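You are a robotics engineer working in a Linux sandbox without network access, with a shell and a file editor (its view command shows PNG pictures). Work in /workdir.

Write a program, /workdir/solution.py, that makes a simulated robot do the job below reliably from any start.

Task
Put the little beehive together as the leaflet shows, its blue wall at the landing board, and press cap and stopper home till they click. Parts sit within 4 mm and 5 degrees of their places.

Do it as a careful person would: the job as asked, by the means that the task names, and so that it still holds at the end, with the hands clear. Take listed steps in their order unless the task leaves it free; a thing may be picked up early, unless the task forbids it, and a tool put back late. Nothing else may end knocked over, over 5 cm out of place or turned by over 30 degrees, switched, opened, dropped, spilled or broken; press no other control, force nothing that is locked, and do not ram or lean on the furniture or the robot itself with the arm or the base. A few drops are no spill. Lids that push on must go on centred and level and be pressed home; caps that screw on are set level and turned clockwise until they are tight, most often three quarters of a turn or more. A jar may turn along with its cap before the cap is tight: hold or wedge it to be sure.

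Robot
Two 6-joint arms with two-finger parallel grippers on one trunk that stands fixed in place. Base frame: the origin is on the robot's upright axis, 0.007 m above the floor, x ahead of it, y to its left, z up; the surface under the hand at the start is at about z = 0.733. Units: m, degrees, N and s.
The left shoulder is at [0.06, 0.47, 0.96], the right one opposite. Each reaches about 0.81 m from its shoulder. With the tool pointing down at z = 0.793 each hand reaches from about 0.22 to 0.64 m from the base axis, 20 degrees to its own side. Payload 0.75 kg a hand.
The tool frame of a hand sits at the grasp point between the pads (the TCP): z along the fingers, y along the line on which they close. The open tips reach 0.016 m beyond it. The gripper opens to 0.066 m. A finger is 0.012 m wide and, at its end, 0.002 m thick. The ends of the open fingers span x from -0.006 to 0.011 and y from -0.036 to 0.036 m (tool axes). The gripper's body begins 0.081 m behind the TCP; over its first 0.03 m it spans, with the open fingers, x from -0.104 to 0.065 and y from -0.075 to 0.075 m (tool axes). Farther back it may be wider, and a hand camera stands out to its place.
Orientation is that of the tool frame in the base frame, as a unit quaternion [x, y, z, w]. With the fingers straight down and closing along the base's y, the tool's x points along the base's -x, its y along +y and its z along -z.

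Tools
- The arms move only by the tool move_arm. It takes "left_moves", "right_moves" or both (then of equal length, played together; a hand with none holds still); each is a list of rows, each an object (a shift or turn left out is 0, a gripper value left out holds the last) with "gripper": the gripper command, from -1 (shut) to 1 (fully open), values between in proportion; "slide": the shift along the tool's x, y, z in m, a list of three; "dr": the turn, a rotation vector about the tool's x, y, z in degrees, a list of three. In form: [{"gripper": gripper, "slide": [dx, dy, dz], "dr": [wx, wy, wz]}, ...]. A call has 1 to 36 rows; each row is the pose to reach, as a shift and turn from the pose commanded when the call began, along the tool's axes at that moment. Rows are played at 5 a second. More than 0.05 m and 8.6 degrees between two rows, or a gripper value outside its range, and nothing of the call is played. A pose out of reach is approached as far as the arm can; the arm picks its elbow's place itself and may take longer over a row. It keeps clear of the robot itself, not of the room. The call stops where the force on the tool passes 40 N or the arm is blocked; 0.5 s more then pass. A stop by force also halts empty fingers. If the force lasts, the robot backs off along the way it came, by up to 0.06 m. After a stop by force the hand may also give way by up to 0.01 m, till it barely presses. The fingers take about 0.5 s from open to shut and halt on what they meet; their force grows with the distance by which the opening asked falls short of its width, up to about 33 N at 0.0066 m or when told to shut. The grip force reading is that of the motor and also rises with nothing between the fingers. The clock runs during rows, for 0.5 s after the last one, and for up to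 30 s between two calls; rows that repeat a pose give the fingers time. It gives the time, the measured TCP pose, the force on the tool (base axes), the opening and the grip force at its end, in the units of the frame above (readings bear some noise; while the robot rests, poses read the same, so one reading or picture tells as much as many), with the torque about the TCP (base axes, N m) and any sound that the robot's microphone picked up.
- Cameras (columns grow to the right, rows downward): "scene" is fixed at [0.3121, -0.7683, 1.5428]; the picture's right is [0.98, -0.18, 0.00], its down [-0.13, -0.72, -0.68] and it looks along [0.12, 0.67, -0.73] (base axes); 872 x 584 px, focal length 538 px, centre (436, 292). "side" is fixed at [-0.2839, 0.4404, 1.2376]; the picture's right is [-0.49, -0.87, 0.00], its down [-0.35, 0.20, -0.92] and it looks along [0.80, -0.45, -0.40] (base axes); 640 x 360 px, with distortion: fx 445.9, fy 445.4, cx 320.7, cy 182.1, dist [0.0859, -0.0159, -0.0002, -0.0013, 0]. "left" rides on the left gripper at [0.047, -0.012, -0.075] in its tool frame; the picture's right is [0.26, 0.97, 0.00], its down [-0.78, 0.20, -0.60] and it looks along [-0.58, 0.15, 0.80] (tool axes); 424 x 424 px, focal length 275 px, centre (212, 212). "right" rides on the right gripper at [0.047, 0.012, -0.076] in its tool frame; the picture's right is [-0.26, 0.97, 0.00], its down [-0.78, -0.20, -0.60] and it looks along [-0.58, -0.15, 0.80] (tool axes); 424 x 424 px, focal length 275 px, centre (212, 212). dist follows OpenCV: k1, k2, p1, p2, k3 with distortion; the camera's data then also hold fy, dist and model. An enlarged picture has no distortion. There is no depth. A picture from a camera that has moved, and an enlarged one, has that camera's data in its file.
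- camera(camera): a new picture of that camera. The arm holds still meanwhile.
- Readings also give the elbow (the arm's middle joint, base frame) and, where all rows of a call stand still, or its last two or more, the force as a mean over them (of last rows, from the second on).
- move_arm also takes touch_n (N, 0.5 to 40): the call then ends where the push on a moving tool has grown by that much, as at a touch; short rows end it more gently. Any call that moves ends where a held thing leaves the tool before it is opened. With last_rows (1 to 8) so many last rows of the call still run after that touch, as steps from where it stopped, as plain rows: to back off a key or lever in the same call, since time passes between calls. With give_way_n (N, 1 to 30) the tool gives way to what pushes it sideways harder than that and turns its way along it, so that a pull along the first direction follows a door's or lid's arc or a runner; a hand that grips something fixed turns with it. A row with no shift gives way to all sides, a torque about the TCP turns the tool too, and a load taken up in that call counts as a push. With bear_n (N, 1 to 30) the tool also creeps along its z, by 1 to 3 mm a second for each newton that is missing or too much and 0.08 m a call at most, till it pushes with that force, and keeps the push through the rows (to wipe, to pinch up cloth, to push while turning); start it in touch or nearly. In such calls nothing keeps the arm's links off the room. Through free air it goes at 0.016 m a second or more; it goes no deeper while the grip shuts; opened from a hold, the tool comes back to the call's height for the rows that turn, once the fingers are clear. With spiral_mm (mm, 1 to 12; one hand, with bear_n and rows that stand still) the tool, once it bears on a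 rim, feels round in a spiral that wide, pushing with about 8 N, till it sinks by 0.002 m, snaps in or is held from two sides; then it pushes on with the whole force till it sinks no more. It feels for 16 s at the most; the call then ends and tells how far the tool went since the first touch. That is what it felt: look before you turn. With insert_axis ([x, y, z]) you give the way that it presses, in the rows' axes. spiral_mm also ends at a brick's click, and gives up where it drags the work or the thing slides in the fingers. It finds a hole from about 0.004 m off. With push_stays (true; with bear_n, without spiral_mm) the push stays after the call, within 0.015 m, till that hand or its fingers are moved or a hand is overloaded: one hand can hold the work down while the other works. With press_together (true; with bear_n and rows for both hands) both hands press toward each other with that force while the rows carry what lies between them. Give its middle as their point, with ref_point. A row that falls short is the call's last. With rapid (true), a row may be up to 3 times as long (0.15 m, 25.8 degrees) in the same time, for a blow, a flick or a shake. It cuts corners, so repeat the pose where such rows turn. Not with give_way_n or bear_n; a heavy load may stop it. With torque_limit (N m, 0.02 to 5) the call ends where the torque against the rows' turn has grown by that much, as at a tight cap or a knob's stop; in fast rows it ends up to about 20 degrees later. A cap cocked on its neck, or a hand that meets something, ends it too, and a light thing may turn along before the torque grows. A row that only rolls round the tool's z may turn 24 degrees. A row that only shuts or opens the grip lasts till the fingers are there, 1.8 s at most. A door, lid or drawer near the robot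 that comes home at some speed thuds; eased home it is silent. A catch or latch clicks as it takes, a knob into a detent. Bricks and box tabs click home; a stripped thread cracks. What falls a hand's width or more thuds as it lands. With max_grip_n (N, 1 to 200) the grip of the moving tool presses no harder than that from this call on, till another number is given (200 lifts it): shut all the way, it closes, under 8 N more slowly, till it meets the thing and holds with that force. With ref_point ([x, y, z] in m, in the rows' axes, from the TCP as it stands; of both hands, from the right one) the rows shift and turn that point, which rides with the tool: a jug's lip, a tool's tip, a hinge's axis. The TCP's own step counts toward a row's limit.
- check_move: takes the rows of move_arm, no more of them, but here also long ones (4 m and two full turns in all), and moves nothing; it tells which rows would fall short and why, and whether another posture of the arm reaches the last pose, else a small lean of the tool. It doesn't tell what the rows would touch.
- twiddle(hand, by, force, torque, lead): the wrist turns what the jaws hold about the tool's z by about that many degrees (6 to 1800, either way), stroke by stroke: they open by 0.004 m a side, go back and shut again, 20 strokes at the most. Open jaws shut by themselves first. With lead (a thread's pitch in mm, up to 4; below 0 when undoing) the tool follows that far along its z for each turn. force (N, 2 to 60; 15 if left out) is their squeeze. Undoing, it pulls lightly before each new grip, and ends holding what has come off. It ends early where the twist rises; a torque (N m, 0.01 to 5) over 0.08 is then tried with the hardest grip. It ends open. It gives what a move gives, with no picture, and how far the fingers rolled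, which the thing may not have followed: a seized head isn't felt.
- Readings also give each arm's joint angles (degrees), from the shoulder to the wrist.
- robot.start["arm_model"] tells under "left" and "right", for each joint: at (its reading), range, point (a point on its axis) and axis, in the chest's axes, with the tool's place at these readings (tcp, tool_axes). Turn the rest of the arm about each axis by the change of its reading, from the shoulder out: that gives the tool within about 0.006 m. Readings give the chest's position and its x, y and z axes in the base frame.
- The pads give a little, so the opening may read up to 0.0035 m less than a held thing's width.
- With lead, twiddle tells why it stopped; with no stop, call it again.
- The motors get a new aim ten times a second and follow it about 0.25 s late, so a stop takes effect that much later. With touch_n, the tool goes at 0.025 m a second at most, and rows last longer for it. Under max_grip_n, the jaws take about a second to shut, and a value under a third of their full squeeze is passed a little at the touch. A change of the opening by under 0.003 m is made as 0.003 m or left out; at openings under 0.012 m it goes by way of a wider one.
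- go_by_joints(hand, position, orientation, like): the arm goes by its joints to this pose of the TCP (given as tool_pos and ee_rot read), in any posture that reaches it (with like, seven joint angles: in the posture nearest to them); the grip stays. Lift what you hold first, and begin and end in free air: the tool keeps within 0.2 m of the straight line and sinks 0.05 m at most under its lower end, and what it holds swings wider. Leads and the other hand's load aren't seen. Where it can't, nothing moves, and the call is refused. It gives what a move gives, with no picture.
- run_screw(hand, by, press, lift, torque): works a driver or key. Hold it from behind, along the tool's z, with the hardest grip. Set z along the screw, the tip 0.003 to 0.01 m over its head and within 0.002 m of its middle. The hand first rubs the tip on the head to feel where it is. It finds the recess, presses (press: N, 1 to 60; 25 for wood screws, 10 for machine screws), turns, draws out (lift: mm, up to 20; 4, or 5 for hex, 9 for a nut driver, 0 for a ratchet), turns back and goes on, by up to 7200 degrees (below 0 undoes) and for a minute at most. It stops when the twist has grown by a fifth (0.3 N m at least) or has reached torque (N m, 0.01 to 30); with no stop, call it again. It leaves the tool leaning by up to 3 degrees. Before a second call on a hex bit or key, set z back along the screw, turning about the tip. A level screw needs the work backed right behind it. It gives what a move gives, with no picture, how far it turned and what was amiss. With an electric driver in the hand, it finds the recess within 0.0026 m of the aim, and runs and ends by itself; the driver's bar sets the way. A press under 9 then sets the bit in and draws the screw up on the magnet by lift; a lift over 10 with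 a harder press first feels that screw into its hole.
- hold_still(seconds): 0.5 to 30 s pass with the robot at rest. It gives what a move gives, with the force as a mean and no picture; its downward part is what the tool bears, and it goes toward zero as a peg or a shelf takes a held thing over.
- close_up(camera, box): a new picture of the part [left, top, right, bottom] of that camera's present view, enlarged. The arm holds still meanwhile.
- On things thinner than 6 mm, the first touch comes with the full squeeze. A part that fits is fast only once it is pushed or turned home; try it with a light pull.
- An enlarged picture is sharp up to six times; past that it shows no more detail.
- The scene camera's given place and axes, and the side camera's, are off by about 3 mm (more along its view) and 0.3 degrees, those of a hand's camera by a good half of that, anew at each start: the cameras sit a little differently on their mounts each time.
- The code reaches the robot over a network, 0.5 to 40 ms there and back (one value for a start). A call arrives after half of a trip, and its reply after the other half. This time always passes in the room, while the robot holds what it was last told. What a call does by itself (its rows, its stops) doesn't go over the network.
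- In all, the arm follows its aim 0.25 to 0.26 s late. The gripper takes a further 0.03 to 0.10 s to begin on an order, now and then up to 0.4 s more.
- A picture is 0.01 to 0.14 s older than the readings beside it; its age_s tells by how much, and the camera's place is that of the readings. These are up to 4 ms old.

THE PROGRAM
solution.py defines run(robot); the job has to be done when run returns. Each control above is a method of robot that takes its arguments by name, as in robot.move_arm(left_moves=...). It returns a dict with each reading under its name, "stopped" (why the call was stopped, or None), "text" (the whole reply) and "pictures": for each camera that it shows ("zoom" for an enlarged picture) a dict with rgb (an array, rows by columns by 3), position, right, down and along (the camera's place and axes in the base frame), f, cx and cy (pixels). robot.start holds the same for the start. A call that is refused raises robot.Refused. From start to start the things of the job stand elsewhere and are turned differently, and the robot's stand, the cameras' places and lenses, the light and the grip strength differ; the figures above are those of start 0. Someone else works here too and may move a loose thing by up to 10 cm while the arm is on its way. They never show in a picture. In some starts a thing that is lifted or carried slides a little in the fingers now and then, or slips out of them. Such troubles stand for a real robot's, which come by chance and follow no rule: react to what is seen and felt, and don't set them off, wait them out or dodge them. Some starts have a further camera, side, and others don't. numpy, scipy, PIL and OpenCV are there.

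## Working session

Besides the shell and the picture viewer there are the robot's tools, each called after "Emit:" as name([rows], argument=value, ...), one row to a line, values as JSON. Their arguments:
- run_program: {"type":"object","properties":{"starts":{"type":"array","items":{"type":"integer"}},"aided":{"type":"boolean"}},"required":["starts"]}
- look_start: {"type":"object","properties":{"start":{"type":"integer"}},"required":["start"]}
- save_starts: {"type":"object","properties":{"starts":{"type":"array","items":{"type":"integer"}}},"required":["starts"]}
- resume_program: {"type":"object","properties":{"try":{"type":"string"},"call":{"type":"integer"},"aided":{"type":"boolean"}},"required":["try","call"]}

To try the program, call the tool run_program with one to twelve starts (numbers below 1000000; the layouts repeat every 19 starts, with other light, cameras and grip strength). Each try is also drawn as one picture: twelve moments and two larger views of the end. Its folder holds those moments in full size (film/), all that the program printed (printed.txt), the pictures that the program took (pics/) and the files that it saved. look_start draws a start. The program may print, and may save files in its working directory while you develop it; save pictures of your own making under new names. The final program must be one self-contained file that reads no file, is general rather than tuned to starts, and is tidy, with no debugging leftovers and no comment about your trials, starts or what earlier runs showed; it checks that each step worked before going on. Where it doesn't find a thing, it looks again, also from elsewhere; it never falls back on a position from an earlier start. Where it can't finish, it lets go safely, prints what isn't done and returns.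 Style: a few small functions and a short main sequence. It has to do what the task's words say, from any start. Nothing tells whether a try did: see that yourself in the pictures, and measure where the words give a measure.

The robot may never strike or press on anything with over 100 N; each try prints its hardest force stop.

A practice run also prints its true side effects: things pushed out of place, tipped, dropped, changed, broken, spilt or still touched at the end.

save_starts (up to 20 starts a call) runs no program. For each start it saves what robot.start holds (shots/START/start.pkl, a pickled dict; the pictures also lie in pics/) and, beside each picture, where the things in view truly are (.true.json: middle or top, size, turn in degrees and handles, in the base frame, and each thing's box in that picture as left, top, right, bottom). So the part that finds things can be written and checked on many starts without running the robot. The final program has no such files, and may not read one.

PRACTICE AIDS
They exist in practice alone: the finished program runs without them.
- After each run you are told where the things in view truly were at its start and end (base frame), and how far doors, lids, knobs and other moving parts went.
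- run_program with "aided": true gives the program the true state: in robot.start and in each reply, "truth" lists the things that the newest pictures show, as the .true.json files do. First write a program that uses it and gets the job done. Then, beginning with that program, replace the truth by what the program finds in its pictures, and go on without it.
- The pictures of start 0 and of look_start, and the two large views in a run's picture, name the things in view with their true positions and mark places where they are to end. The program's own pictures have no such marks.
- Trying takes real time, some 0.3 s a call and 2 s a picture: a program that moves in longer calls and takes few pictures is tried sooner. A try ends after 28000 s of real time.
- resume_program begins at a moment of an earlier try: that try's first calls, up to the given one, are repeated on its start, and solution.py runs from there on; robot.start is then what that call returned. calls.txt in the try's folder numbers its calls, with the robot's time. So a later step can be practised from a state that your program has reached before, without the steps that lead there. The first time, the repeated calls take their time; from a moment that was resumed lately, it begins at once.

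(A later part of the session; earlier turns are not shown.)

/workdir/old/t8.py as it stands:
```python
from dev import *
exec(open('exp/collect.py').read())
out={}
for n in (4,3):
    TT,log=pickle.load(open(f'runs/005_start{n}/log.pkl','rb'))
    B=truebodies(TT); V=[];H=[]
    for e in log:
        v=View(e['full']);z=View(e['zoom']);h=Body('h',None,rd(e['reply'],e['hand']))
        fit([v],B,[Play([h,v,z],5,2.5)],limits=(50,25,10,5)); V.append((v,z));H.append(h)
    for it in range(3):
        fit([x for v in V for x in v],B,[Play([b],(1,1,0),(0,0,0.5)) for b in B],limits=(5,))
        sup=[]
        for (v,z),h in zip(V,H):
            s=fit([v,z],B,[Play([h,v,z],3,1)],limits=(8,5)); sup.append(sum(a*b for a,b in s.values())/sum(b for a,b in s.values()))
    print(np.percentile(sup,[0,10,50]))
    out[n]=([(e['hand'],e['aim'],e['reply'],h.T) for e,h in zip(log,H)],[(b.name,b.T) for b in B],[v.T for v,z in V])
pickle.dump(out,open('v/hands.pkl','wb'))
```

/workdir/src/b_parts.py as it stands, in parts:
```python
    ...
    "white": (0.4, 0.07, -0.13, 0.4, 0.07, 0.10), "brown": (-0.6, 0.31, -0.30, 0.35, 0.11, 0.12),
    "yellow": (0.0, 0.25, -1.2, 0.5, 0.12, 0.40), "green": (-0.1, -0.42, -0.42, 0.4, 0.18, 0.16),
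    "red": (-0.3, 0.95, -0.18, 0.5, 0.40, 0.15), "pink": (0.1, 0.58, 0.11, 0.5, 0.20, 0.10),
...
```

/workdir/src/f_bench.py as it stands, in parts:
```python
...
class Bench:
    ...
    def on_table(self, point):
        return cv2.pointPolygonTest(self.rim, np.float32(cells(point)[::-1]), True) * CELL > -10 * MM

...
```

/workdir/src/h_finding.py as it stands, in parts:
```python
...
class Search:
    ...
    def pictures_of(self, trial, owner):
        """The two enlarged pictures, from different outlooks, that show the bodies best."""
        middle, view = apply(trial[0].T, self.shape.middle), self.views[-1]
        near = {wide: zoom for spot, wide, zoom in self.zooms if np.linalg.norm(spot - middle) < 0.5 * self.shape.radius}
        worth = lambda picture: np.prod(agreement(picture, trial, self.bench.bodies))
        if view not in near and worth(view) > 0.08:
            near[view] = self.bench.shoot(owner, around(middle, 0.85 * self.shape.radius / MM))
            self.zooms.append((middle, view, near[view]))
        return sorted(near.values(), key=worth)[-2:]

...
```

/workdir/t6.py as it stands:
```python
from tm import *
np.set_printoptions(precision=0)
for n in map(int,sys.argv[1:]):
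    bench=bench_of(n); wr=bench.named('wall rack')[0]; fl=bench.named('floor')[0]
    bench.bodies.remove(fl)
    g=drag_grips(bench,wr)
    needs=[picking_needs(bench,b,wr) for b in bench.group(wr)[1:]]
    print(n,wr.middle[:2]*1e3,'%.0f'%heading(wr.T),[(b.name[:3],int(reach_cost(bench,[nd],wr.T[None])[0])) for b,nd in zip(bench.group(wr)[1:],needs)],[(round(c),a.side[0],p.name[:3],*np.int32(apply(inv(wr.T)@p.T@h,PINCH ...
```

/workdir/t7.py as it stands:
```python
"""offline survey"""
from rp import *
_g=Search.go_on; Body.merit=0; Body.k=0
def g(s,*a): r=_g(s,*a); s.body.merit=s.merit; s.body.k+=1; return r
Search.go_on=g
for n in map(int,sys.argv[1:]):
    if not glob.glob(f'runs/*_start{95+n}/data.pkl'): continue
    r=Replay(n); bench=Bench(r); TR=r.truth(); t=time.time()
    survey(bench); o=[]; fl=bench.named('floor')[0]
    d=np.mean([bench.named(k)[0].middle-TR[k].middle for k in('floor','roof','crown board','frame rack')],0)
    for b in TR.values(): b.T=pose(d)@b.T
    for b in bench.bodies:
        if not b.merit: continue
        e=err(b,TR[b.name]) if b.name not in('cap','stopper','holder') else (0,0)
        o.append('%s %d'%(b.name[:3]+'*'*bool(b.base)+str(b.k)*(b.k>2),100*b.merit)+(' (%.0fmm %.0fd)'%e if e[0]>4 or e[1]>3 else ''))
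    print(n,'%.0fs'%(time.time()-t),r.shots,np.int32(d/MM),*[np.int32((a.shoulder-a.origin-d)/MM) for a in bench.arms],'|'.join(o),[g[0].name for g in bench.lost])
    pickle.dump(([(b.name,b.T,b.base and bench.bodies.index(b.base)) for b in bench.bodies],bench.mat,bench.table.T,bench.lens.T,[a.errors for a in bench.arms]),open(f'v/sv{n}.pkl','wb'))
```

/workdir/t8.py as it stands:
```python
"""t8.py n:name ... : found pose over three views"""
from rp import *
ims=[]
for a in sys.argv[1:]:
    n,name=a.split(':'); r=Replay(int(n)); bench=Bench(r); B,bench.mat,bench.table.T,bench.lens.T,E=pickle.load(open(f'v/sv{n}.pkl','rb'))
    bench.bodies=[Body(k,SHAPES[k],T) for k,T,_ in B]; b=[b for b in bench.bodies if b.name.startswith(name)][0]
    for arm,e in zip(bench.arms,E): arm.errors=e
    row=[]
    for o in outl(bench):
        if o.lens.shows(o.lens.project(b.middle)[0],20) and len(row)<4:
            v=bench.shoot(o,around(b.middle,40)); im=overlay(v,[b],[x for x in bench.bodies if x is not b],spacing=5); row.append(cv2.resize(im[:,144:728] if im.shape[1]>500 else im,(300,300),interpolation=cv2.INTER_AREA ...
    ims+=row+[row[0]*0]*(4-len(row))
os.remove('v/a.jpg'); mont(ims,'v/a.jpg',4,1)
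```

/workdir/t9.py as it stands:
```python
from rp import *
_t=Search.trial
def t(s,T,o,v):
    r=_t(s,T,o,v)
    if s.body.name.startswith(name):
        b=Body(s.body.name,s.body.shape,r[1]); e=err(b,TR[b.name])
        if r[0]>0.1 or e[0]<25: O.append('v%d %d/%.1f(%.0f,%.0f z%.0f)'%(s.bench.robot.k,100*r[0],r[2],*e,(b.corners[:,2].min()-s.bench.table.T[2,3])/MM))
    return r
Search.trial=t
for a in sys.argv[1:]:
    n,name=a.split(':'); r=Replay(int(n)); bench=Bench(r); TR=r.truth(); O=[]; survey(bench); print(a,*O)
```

View /workdir/v/a.jpg

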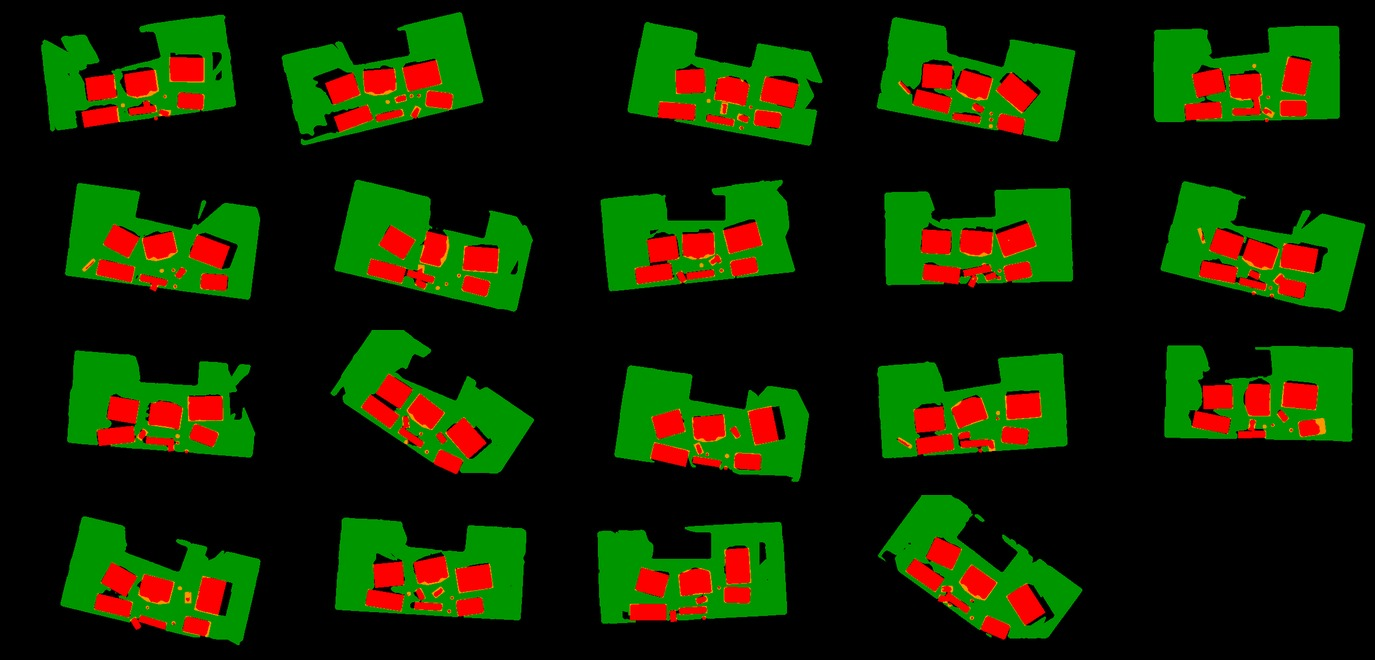

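```bash
cd /workdir && sed -i 's/True) \* CELL > -10 \* MM/True) * CELL > -35 * MM/' src/f_bench.py && sed -i 's/def t(s,T,o,v)/def t(s,T,o)/; s/_t(s,T,o,v)/_t(s,T,o)/' t9.py; export OMP_NUM_THREADS=1 OPENBLAS_NUM_THREADS=1; python3 t9.py 12:fee & python3 t9.py 17:yel; wait
```

```text
17:yel v0 20/1.0(9,4 z-1) v0 16/1.0(14,177 z-4) v0 15/1.0(13,166 z-1) v0 9/0.9(13,147 z-2) v0 2/0.6(21,73 z-1) v0 11/1.0(19,84 z-1) v0 13/1.0(14,178 z-7) v0 15/0.9(20,29 z1) v0 10/0.8(226,80 z7) v1 19/1.0(9,3 z-2) v1 11/1.1(222,81 z4) v2 19/1.0(10,3 z-3) v3 21/1.8(10,1 z-2) v3 17/1.7(14,177 z-2) v3 12/2.0(19,84 z-1) v3 13/1.7(20,30 z0) v3 6/1.7(22,162 z-3) v3 9/1.2(17,65 z0) v4 20/1.8(9,3 z-1) v4 4/2.0(17,86 z-5) v4 12/1.8(4,176 z-3) v4 2/1.6(24,147 z-2) v4 2/2.0(21,108 z1) v4 5/1.5(18,19 z5) v4 2/1.9(11,55 z-4) v4 7/1.8(8,172 z-2) v5 20/1.8(7,3 z1) v5 8/1.6(12,175 z2) v5 14/1.7(11,19 z-1) v5 12/1.8(14,177 z-4) v5 10/1.9(9,177 z-1) v5 22/1.8(11,180 z-1) v5 3/1.7(13,46 z-2) v5 2/1.6(13,165 z2) v6 23/1.9(12,180 z0) v6 1/1.8(15,55 z0) v6 4/1.9(19,91 z-4) v6 4/1.5(17,26 z-1) v6 1/1.6(20,26 z-2) v6 3/1.6(20,148 z-1) v6 2/1.3(11,166 z1)
12:fee v0 14/0.5(614,84 z1) v0 14/0.5(615,84 z1) v0 15/0.6(552,77 z-2) v0 20/0.7(618,49 z1) v0 19/0.9(614,58 z-1) v1 20/0.7(629,50 z0) v1 0/0.0(10,0 z7) v2 20/0.7(629,50 z0) v2 0/0.0(10,0 z7) v3 20/0.7(629,50 z-0) v3 11/0.4(11,27 z0) v3 30/0.6(4,0 z-0) v3 30/0.6(4,0 z0) v3 10/0.8(18,0 z-0) v3 11/0.6(20,79 z-0) v3 29/0.6(10,0 z6) v4 30/0.6(10,0 z6) v4 30/0.6(9,0 z6) v5 18/1.6(9,0 z6) v5 18/1.6(9,0 z6)
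```

```bash
cd /workdir && sed -i 's/key=worth)\[-2:\]/key=worth)[-3:]/; s/"""The two enlarged pictures/"""The enlarged pictures/' src/h_finding.py && sed -i 's/"yellow": (0.0, 0.25, -1.2, 0.5, 0.12, 0.40)/"yellow": (0.0, 0.23, -1.15, 0.6, 0.14, 0.42)/' src/b_parts.py && ./par t7.py | sed 's/ [3-6][0-9]|/|/g; s/ 2[4-9]|/|/g; s/[a-z*0-9]*|//g' | cut -d']' -f1,4-
```

```text
0 37s 80 [-4  0  1] cag6 34 []
1 31s 76 [ 0 -1 -1] sto7 32 []
2 31s 77 [-4  0 -4] fee*7 32 []
3 33s 89 [ 4 -2 -2] gre*7 19 []
4 27s 63 [  4   2 -12] yel 39 (4mm 2d)fee*4 56 []
5 24s 69 [-9 -2 -6] fee4 32 (5mm 1d) []
6 25s 73 [0 3 0] fee*4 54 []
7 25s 66 [ 0  0 -8] yel 39 (5mm 1d)gre 34 (3mm 20d)fee*4 54 []
8 28s 78 [-2  1 -2] fee*4 52 []
9 25s 65 [ 5 -2  0] cap7 21 []
10 33s 93 [ 3 -1  1] yel 29 (5mm 1d)cag 33 (4mm 0d)cro3 38 (4mm 0d)fra5 27 (5mm 0d)fee*7 21 (5mm 0d)cap7 20 []
11 32s 88 [-1  0 -4] cag4 44 []
12 32s 66 [ 4 -5  5] fee7 24 (294mm 61d) []
13 33s 85 [ 0  0 -5] yel4 32 (5mm 1d)sto7 27 []
14 24s 65 [-3  1 -5] fee*4 57 []
15 36s 85 [ 3  1 -3] yel6 32 []
16 32s 88 [-4  1  2] yel3 32 (5mm 4d)fee*6 35 []
17 30s 74 [-1  3 -6] yel4 25 (6mm 3d)wal6 26 []
18 32s 88 [ 5 -4  1] yel4 44 (1mm 3d)cap7 32 []
```

```bash
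cd /workdir && ls && wc -l src/*.py
```

```text
build.py
calib.py
dev.py
exp
fo.py
lay.py
lb.py
lg
lk.py
mock.py
mont.py
old
par
pics
rp.py
runs
shots
solution.py
src
start0
t1.py
t2.py
t3.py
t4.py
t5.py
t6.py
t7.py
t8.py
t9.py
tm.py
tr.py
v
zo.py
  180 src/a_geometry.py
  103 src/b_parts.py
  215 src/c_vision.py
  127 src/d_kinematics.py
  178 src/e_arm.py
  147 src/f_bench.py
   66 src/g_ways.py
  225 src/h_finding.py
  187 src/i_grasps.py
  151 src/j_handling.py
  197 src/k_dragging.py
 1776 total
```

```bash
cd /workdir && cat src/b_parts.py src/e_arm.py src/f_bench.py
```

```text
# ---------------------------------------------------------------- the parts (millimetres)

COLOURS = {  # brightness against the mat, log(red / green), log(blue / green), and their spreads
    "mat": (0.0, -0.10, -0.27, 0.5, 0.06, 0.08), "oak": (-0.1, 0.35, -0.50, 0.4, 0.08, 0.17),
    "pine": (0.3, 0.23, -0.40, 0.4, 0.07, 0.13), "blue": (-0.1, -0.22, 0.05, 0.4, 0.14, 0.11),
    "white": (0.4, 0.07, -0.13, 0.4, 0.07, 0.10), "brown": (-0.6, 0.31, -0.30, 0.35, 0.11, 0.12),
    "yellow": (0.0, 0.23, -1.15, 0.6, 0.14, 0.42), "green": (-0.1, -0.42, -0.42, 0.4, 0.18, 0.16),
    "red": (-0.3, 0.95, -0.18, 0.5, 0.40, 0.15), "pink": (0.1, 0.58, 0.11, 0.5, 0.20, 0.10),
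    "zinc": (0.3, 0.03, -0.04, 0.45, 0.08, 0.12), "black": (-1.0, 0.06, -0.06, 0.5, 0.10, 0.16),
    "mesh": (-0.1, 0.08, -0.12, 0.8, 0.08, 0.10), "hole": (-0.9, 0.05, -0.35, 0.6, 0.16, 0.25),
    "robot": (-0.7, 0.07, -0.10, 0.5, 0.08, 0.10),
}
PAINTS, HUES = list(COLOURS), np.float32(list(COLOURS.values()))
SIGNS = list(itertools.product((-1, 1), (-1, 1)))


def floor_shape():
    solids = [box(115, 77, (16, 30), "oak"), box(50, (-104, -77), (22, 30), "oak")]
    solids += [box((80 * s, 110 * s), 77, (0, 16), "oak") for s in (-1, 1)]
    post = (((92.9, 115), (54.9, 77)), ((87, 115), (68.2, 77)), ((106.2, 115), (49, 77)), ((87, 95.8), (49, 57.8)))
    solids += [box(np.multiply(x, sx), np.multiply(y, sy), (30, 135), "oak", 1.5) for sx, sy in SIGNS for x, y in post]
    return Shape(solids)


def long_wall_shape(paint, rail_top):
    """The notched ledge is on the +y side, the rails for a slide on the -y side."""
    solids = [box(92.5, 5, (0, 105), paint), box(86, (5, 13), (78.3, 86.8), "pine")]
    solids += [box((max(x - 7.5, -86), min(x + 7.5, 86)), (5, 13), (86.8, 93.6), "pine", 2)
               for x in 35 * (np.arange(6) - 2.5)]
    for s in (-1, 1):
        solids += [box((22.4 * s, 28.4 * s), (-13, -5), (20, rail_top), "zinc"),
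                   box((17 * s, 28.4 * s), (-13, -9), (20, rail_top), "zinc")]
    return Shape(solids)


def frame_shape():
    bars = [box(7.9, (40 * s, 46 * s), (0, 76.4), "pine") for s in (-1, 1)]
    return Shape([box(9.5, 56.5, (76.4, 85), "pine"), box(7.9, 46, (0, 6), "pine"), box(1.5, 40, (6, 76.4), "yellow"), *bars])


def feeder_shape():
    solids = [box(12, 46, (0, 3), "black")]
    for s in (-1, 1):
        solids += [box((9.5 * s, 12 * s), 46, (0, 85), "black"), box(12, (43 * s, 46 * s), (0, 85), "black"),
                   box(9.4, (46 * s, 56.5 * s), (76.4, 85), "black")]
    return Shape(solids)


def slide_shape(paint, *openings):
    return Shape([box(22, (-3, 0), (0, 80), paint), box(7.5, (-17.6, -3), (64, 79.7), paint),
                  *(box(x, (-3.02, 0.02), z, look) for x, z, look in openings)])


SHAPES = {
    "floor": floor_shape(),
    "blue wall": long_wall_shape("blue", 48),
    "white wall": long_wall_shape("white", 55),
    "end wall": Shape([box(54.5, 5, (0, 105), "pine", 1.5)]),
    "yellow slide": slide_shape("yellow", *((12, (z, z + 4), "hole") for z in (4, 10, 16))),
    "green slide": slide_shape("green", (15, (11, 47), "mesh")),
    "feeder": feeder_shape(),
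    "slab": Shape([box(7.6, 39, (0, 76), "white", 2)]),
    "frame": frame_shape(),
    "crown board": Shape([box(95, 48, (0, 4.7), "pine"), box(86, 57, (0, 4.7), "pine"),
                          box((13.2, 26.6), 25.7, (4.7, 22.7), "brown", 1),
                          disc(7, (4, 4.72), "mat", -17.5), disc(9.1, (4, 4.72), "mat", 70)]),
    "cage": Shape([disc(6.4, (0, 51.5), "yellow", taper=1.3), disc(13.1, (51.5, 62.3), "yellow"), disc(5.9, (62.3, 70), "yellow")]),
    "stopper": Shape([disc(8.8, (0, 4.7), "red", taper=1.1), disc(12.5, (4.7, 17.2), "red", bevel=1)]),
    "cap": Shape([disc(10.6, (0, 14), "pink", bevel=1)]),
    "roof": Shape([box(126, 88, (44.5, 47.5), "zinc"), box(123.3, 85.4, (0, 44.5), "blue"),
                   box(39.5, 7.6, (47.5, 67.3), "brown", 1)]),
    "wall rack": Shape([box(105.2, (-103.4, 65), (0, 20), "brown")]),
    "holder": Shape([box(100, 24.5, (0, 25.5), "brown"), box((62.5, 77.5), 7.5, (20, 25.52), "hole"),
                     *(box((x - 23, x + 23), 2.3, (20, 25.52), "hole") for x in (-68, 2))]),
    "frame rack": Shape([box((-244.3, 18), 58, (0, 20), "brown")]),
}
STOCK = {
    "wall rack": [("white wall", shift(0, 50.1, 6)), ("blue wall", shift(0, 0, 6)),
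                  ("end wall", shift(0, -46.3, 6)), ("end wall", shift(0, -88.2, 6))],
    "frame rack": [("slab", shift(0, 0, 6)), *(("frame", shift(-93.1 - 44.1 * k, 0, 6)) for k in range(4))],
}
SLIDE_SLOTS = ("holder", [shift(x, 0, 6) @ turn("z", yaw) @ shift(y=1.5) for x in (-68, 0, 68) for yaw in (0, 180)])
SLOTS = {"yellow slide": SLIDE_SLOTS, "green slide": SLIDE_SLOTS, "feeder": ("frame rack", [shift(-46, 0, 6)]),
         "cage": ("holder", [shift(x, 0, 6) for x in (-70, 70)])}
LONG_WALL_PINCHES = [("y", 10, grid((-70, -35, 0, 35, 70), 0, 95) + grid((-78, 78), 0, (20, 60)))]
SLIDE_PINCHES = [("x", 15, grid(0, (-9, -12.5), 72)), ("x", 44, grid(0, -5.5, (45, 68)) + grid(0, -2.5, 74) + grid(0, -1.5, (12, 40))),
                 ("y", 3, grid((-15, 15), -1.5, (27, 54)))]
PINCHES = {  # the axis along which the fingers close, the width between them and the points between their tips
    "floor": [(axis, 28, grid((-101, 101), (-63, 63), 118)) for axis in "xy"],
    "blue wall": LONG_WALL_PINCHES, "white wall": LONG_WALL_PINCHES,
    "end wall": [("y", 10, grid((-40, -20, 0, 20, 40), 0, 90) + grid((-42, 42), 0, (24, 55)))],
    "yellow slide": SLIDE_PINCHES, "green slide": SLIDE_PINCHES,
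    "feeder": [("x", 24, grid(0, (-34, -17, 0, 17, 34), 78) + grid(0, (-34, 34), (14, 45)))],
    "slab": [("x", 15.2, grid(0, (-27, -13, 0, 13, 27), 67.5) + grid(0, (-27, 27), (12, 38)))],
    "frame": [("x", 19, grid(0, (-40, -20, 0, 20, 40), 77)), ("x", 15.8, grid(0, (-39, 39), (12, 45)))],
    "crown board": [("x", 13.4, grid(19.9, (-15, 0, 15), 12)), ("z", 4.7, grid((-60, -10), (-44, 44), 2.35))],
    "cage": [("round", 26.2, grid(0, 0, 57)), ("round", 12.8, grid(0, 0, 25))],
    "stopper": [("round", 25, grid(0, 0, 11))],
    "cap": [("round", 21.2, grid(0, 0, 7))],
    "roof": [("y", 15.2, grid((-28, -14, 0, 14, 28), 0, 55))],
}
HEFT = {"floor": 0, "blue wall": 1.2, "white wall": 1.2, "end wall": 0.7, "feeder": 0.7, "slab": 1.0, "frame": 0.5,
        "crown board": 0.7, "roof": 3.0}  # newtons; the other parts weigh next to nothing
# ---------------------------------------------------------------- one arm

class Friction:
    """A joint rests anywhere in a band about its command; this keeps track of the bands' middles and half widths."""

    HALF = np.array([0.1, 0.8, 0.3, 0.2, 0.2, 0.2]) * DEG
    DRIFT = np.array([[0.08, 0.3, 0.25, 0.15, 0.2, 0.1], [0.01, 0.12, 0.04, 0.02, 0.02, 0.02]]).T * DEG

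    def __init__(self):
        self.bands = np.c_[np.zeros(6), self.HALF]
        self.covariance = np.eye(2) * np.c_[np.full(6, DEG), self.HALF / 2][:, None] ** 2

    def lag(self, sense):
        """How far the joints trail their commands, when they turn forward (1), back (-1) or are to rest (0)."""
        return self.bands[:, 0] - sense * self.bands[:, 1]

    def learn(self, sense, lag, went):
        self.covariance += np.eye(2) * self.DRIFT[:, None] ** 2 * (0.02 + np.abs(went[:5]).max() / (30 * DEG))
        stuck = sense * went < 0.06 * DEG
        miss = lag - self.lag(sense) - stuck * sense * self.HALF / 8
        for j in np.nonzero(sense)[0]:
            row = np.array([1, -sense[j]])
            gain = self.covariance[j] @ row / (row @ self.covariance[j] @ row + (0.08 * DEG) ** 2)
            self.bands[j] += gain * miss[j]
            self.covariance[j] -= np.outer(gain, row @ self.covariance[j]) * (not stuck[j])
        self.bands[:, 1] = np.clip(self.bands[:, 1], 0, 2.5 * self.HALF)


class Arm:
    """Moves one hand to true poses, allowing for joint friction and for the errors of the readings."""

    LOCAL = np.r_[[0.6 * MM] * 3, [0.2 * DEG] * 3] ** 2
    PRIOR = np.r_[np.array([0.5, 0.8, 0.8, 1.5, 1.5, 1.2, 0.4, 0.4, 0.4, 0.4, 0.7, 0.3, 0.3, 0.3, 0.15, 0.15]) * DEG,
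                  [8 * MM] * 3, [0.6 * MM] * 3] ** 2

    def __init__(self, robot, side):
        start = robot.start
        self.robot, self.side = robot, side
        self.origin = start["chest position"] + np.array(start["arm_model"][side]["point"][1]) @ start["chest axes"]
        self.errors, self.covariance = np.zeros(28), np.diag(np.r_[self.LOCAL, self.PRIOR])
        self.friction = Friction()
        self.held, self.hold = None, None  # the part in the hand, and the tool's pose in that part's frame
        self.note(start)
        self.aim = self.read
        view = View(start["pictures"][side])
        fit([view], [Body("fingers", OPEN_FINGERS, self.read)], [Play([view], spread(2, 0.2))], limits=(18, 9, 4), spacing=3)
        self.view, self.mount = view, inv(self.read) @ view.T

    @property
    def shoulder(self):
        return self.origin + self.errors[22:25]

    @property
    def lens(self):
        self.view.T = self.T @ self.mount
        return self.view

    def note(self, reply):
        self.read = pose(reply[self.side + "_tool_pos"], Rotation.from_quat(reply[self.side + "_ee_rot"]).as_matrix())
        self.q = backward(self.origin, self.read)
        self.gap = reply[self.side + "_finger_gap"] / MM
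        self.force = np.array(reply[self.side + "_wrist_force"])
        self.T, self.moved = nudged(self.read, self.effects(self.q) @ self.errors), True
        if self.held:
            self.held.T = self.T @ inv(self.hold)

    def effects(self, q):
        """How each kind of error moves the tool: a local one, joint zeros and gains, base and tool."""
        T, J = forward(self.shoulder, q)[0], jacobian(self.shoulder, q)
        lean = np.vstack([np.cross(np.eye(3), T[:3, 3] - self.shoulder).T, np.eye(3)])
        tool = np.kron(np.eye(2), T[:3, :3])
        return np.hstack([np.eye(6), J, J * (q - [0, 0.5, 1.2, 0, 1.2, 0]), lean[:, :2], tool[:, 3:5],
                          np.eye(6)[:, :3], tool[:, :3]])

    def play(self, riders):
        """The play of the hand's pose, for the views and bodies that ride on it."""
        self.covariance[:6, :6] += np.diag(self.LOCAL) / 2
        A = self.effects(self.q)
        return Play(riders, np.linalg.cholesky(A @ self.covariance @ A.T), self.T[:3, 3])

    def learn(self, play):
        """Takes in where the pictures have put that play."""
        A, before = self.effects(self.q), play.basis @ play.basis.T
        gain = self.covariance @ A.T @ np.linalg.inv(before)
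        self.errors += gain @ (offset(self.read, nudged(self.T, play.basis @ play.amount)) - A @ self.errors)
        self.covariance -= gain @ (before - play.doubt) @ gain.T
        self.T, self.moved = nudged(self.read, A @ self.errors), False

    def joints_for(self, T):
        """The joint readings at which the hand truly has this pose."""
        q = backward(self.shoulder, T)
        for _ in range(2):
            q = backward(self.origin, nudged(T, -self.effects(q) @ self.errors))
        return q

    def send(self, aims, gap=None):
        """Plays commanded poses and sets the finger gap near their end; gives the text of the replies."""
        text = ""
        for done in range(0, len(aims), 36):
            chunk = aims[done:done + 36]
            rows = [{"slide": D[:3, 3].tolist(), "dr": (rotvec(D[:3, :3]) / DEG).tolist()} for D in inv(self.aim) @ chunk]
            if gap is not None and done + 36 >= len(aims):
                rows[-3:][0]["gripper"] = float(np.clip(gap / 33 - 1, -1, 1))
            reply = self.robot.move_arm(**{self.side + "_moves": rows})
            self.aim, text = chunk[-1], text + reply["text"]
            self.note(reply)
            if reply["stopped"]:
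                self.aim = self.read
                raise Trouble(f"the {self.side} arm stopped: {reply['stopped']}")
        return text

    def follow(self, postures, gap=None, free=True):
        """Goes through joint postures, each joint led by the lag that its friction causes."""
        before, mark, sense, aims = self.q, self.q, np.zeros(6), [self.aim]
        for q in postures:
            moves = np.abs(q - mark) > 0.01 * DEG
            sense, mark = np.where(moves, np.sign(q - mark), sense), np.where(moves, q, mark)
            ordered = np.clip(q - self.friction.lag(sense), LIMITS[0] + DEG, LIMITS[1])
            aims += line(aims[-1], forward(self.origin, ordered)[0], 48, 8.3)
        if apart(*aims[-2:])[0] < 2:  # the motors pass over so small a step unless the hand rolls as well
            aims.insert(-1, aims[-1] @ turn("z", -0.55 * (sense[5] or 1)))
        text = self.send(np.array(aims[1:]), gap)
        keep = np.exp(-np.abs(self.q - before).max() / (40 * DEG))
        self.errors[:6] *= keep
        self.covariance[:6] *= keep
        self.covariance[:, :6] *= keep
        self.covariance[:6, :6] += np.diag(self.LOCAL) * (1 - keep ** 2)
        if free:
            self.friction.learn(sense, self.q - ordered, self.q - before)
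        return text

    def glide(self, T, step=15, gap=None, free=True):
        """Moves in a straight line, by so many millimetres a row."""
        return self.follow([self.joints_for(P) for P in line(self.T, T, step, 5)], gap, free)

    def settle(self, T, points, slack, tries=6, free=True):
        """Creeps up on a pose till these points of the tool frame lie within the slack (mm, base axes)."""
        slack, goal = np.broadcast_to(slack, 3) * MM, apply(T, points)
        for attempt in range(tries + 1):
            now = apply(self.T, points)
            miss = (goal - now) / slack
            if np.linalg.norm(miss, axis=1).max() < 1 + 0.08 * attempt or attempt == tries:
                break
            J = jacobian(self.shoulder, self.q)
            rows = np.vstack([(J[:3] + np.cross(J[3:].T, p - self.T[:3, 3]).T) / slack[:, None] for p in now])
            rows = np.vstack([rows / np.sqrt(len(now)), J[3:] / (0.6 * DEG)])
            want = np.r_[miss.ravel() / np.sqrt(len(now)), offset(self.T, T)[3:] / (0.6 * DEG)]
            self.follow([self.q + self.fewest_joints(rows, want)], free=free)
        return np.linalg.norm(miss, axis=1).max()

    def fewest_joints(self, rows, want):
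        """The joint step that best meets rows @ step = want, given that each joint that moves scatters."""
        best, scatter = (np.inf, None), (rows ** 2).sum(0) * (0.05 * DEG) ** 2
        for used in map(np.array, list(itertools.product((False, True), repeat=6))[1:]):
            A, step = rows[:, used], np.zeros(6)
            step[used] = np.linalg.solve(A.T @ A + np.eye(used.sum()) / (6 * DEG) ** 2, A.T @ want)
            cost = ((rows @ step - want) ** 2).sum() + scatter[used].sum()
            best = min(best, (cost, step), key=first)
        return best[1]

    def grip(self, gap):
        self.send(np.array([self.aim] * 2), gap)

    def bodies(self):
        """The arm as solids that hide things from the cameras."""
        _, elbow, wrist = forward(self.shoulder, self.q)
        waist = about("z", self.q[0])
        return [*(Body("finger", FINGERS[s], self.T @ shift(y=s * self.gap / 2)) for s in (-1, 1)),
                Body("palm", PALM, self.T),
                Body("forearm", LINK, pose(elbow, waist @ about("y", self.q[1] + self.q[2]))),
                Body("upper arm", LINK, pose(self.shoulder, waist @ about("y", self.q[1] + CRANK)))]

    def balls(self, postures=None, gap=None):
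        """Balls that cover the arm and its load."""
        hand = hand_balls(self.gap if gap is None else gap)
        if self.held:
            hand = np.vstack([hand, placed(inv(self.hold), self.held.shape.balls)])
        return arm_balls(self.shoulder, backward(self.shoulder, self.T[None]) if postures is None else postures, hand)
# ---------------------------------------------------------------- what stands where

TRUNK = Body("trunk", Shape([box((-220, 185), 625, (700, 835), "robot")]), np.eye(4))
TABLE = Shape([box((0, 1200), 1200, (-150, 0), "mat")])

CELL = 4 * MM
GROUND = np.moveaxis(np.mgrid[0:300, -250:250, 0:1][..., 0], 0, -1) * CELL


def cells(points):
    """The rows and columns of points on the map of the table."""
    index = np.rint((points[..., :2] - GROUND[0, 0, :2]) / CELL).astype(np.int32)
    return tuple(np.moveaxis(np.clip(index, 0, np.array(GROUND.shape[:2], np.int32) - 1), -1, 0))


def footprint(shape, poses):
    """A map of what the shape covers at any of these poses."""
    covered = np.zeros(GROUND.shape[:2], np.uint8)
    for T in poses:
        cv2.fillConvexPoly(covered, cv2.convexHull(np.column_stack(cells(apply(T, shape.corners))[::-1])), 1)
    return covered > 0


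def distances(covered):
    """A map of the distance to the covered cells in millimetres, negative within them."""
    away = lambda area: cv2.distanceTransform(np.uint8(~area), cv2.DIST_L2, 5) * CELL / MM
    return away(covered) - away(~covered)


def astray(support):
    """Whether pictures that should show a body fail to."""
    share, count = support
    return count > 30 and share < 0.09


class Bench:
    """The robot, its cameras and all that is known of the things on the table."""

    def __init__(self, robot):
        self.robot, self.side = robot, "scene"
        self.arms = [Arm(robot, "left"), Arm(robot, "right")]
        self.lens = View(robot.start["pictures"]["scene"])
        self.table = Body("table", TABLE, shift(z=742))
        self.bodies, self.lost = [], []
        self.mat, self.rim = np.zeros(GROUND.shape[:2], bool), np.zeros((1, 2), np.int32)

    def named(self, name):
        return [body for body in self.bodies if body.name == name]

    def other(self, arm):
        return self.arms[arm is self.arms[0]]

    def resting(self, *left_out):
        return [body for body in self.bodies if body.base not in self.arms and body not in left_out]

    def obstacles(self, *left_out):
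        return [TRUNK, self.table, *self.resting(*left_out)]

    def group(self, base):
        return [base, *(body for body in self.bodies if body.base is base)]

    def lose(self, body):
        """Forgets where a body is, with all that it bears."""
        body.base = None
        self.lost.append(self.group(body))
        self.bodies = [other for other in self.bodies if other not in self.lost[-1]]

    def shoot(self, owner, points=None):
        """A new picture by an arm's camera or by the fixed one, enlarged to the points if any are given."""
        lens = owner.lens
        if points is None:
            return View(self.robot.camera(camera=owner.side)["pictures"][owner.side], lens.T, self.limbs())
        pixels = np.clip(lens.project(points)[0], 0, lens.size)
        half = lens.size / 2 * np.clip(((np.ptp(pixels, axis=0) + 30) / lens.size).max(), 0.17, 0.95)
        middle = np.clip((pixels.min(0) + pixels.max(0)) / 2, half, lens.size - half)
        frame = [int(round(v)) for v in (*(middle - half), *(middle + half))]
        return View(self.robot.close_up(camera=owner.side, box=frame)["pictures"]["zoom"], lens.T, self.limbs())

    def leeway(self, body, scale=1.0):
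        """The play of a body on what bears it."""
        if body.base in self.arms:
            hand = body.base.T
            return Play([body], spread((2, 0.7, 2), (3, 3, 1), hand) * scale, apply(hand, PINCH * MM))
        if body.base:
            return Play([body], spread(0.7, 0.7) * scale)
        if body.T[2, 2] < 0.99:
            return Play([body], spread((2, 2, 1), 2) * scale, body.middle)
        return Play(self.group(body), spread((1.2, 1.2, 0.4), (0, 0, 0.06 / body.shape.radius)) * scale)

    def limbs(self):
        return [limb for arm in self.arms for limb in arm.bodies()]

    def glance(self, owner):
        """A wide view, its camera set right by the known things in it."""
        view = self.shoot(owner)
        if owner is not self:
            play = owner.play([view, *self.group(owner)[1:]])
            fit([view], self.resting(), [play], self.group(owner)[1:], (70, 36, 14, 6))
            owner.learn(play)
        return view

    def chart(self, view):
        """Notes where a view shows the bare mat."""
        pixels, depth = view.project(GROUND + self.table.T[:3, 3])
        bare = (view.paints(pixels)[..., 0] > 0.3) & view.shows(pixels) & (depth > 0.1)
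        self.mat |= cv2.medianBlur(np.uint8(bare), 7) > 0
        patches = cv2.findContours(np.uint8(self.mat), cv2.RETR_EXTERNAL, cv2.CHAIN_APPROX_SIMPLE)[0]
        self.rim = cv2.convexHull(max(patches, key=cv2.contourArea, default=self.rim))

    def on_table(self, point):
        return cv2.pointPolygonTest(self.rim, np.float32(cells(point)[::-1]), True) * CELL > -35 * MM

    def cameras_on(self, points):
        """The cameras that have a free sight of some of these points."""
        points = np.vstack([points, (points + points.mean(0)) / 2, points.mean(0)])
        for owner in (*self.arms, self):
            pixels, depth = owner.lens.project(points)
            if (owner.lens.shows(pixels) & (depth < trace(owner.lens, pixels, self.limbs())[0])).mean() > 0.15:
                yield owner

    def look(self, part, points=None, scale=1.0):
        """Sets hands and bodies right by new pictures, enlarged on the part or the points; gives their support."""
        points = part.corners if points is None else points
        hidden = lambda shown: [body for body in self.bodies if body not in shown]
        views, plays, still = [], {}, self.resting()
        for owner in self.cameras_on(points):
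            new = [self.shoot(owner, points)]
            if owner is self:
                plays[owner] = Play(new, spread(2, 0.15), points.mean(0))
            else:
                new = [self.shoot(owner)] + new if owner.moved else new
                plays[owner] = owner.play(new + self.group(owner)[1:])
            fit(new[:1], still, [plays[owner]], hidden(still), (16, 6))
            views += new
        if not views:
            return {body: (0.0, 0) for body in self.bodies}
        grounds = {body: self.leeway(body) for body in still if not body.base and body is not part}
        fit(views, still, list(grounds.values()), hidden(still), (8,), 9)
        own = self.leeway(part, scale)
        fit(views, own.members, [own], hidden(own.members), (int(40 * scale), 30, 12))
        support = fit(views, self.bodies, [own, *plays.values(), *grounds.values()], limits=(8, 5))
        for arm in self.arms:
            if arm in plays:
                arm.learn(plays[arm])
            if arm.held:
                arm.hold = inv(arm.held.T) @ arm.T
        return support
```

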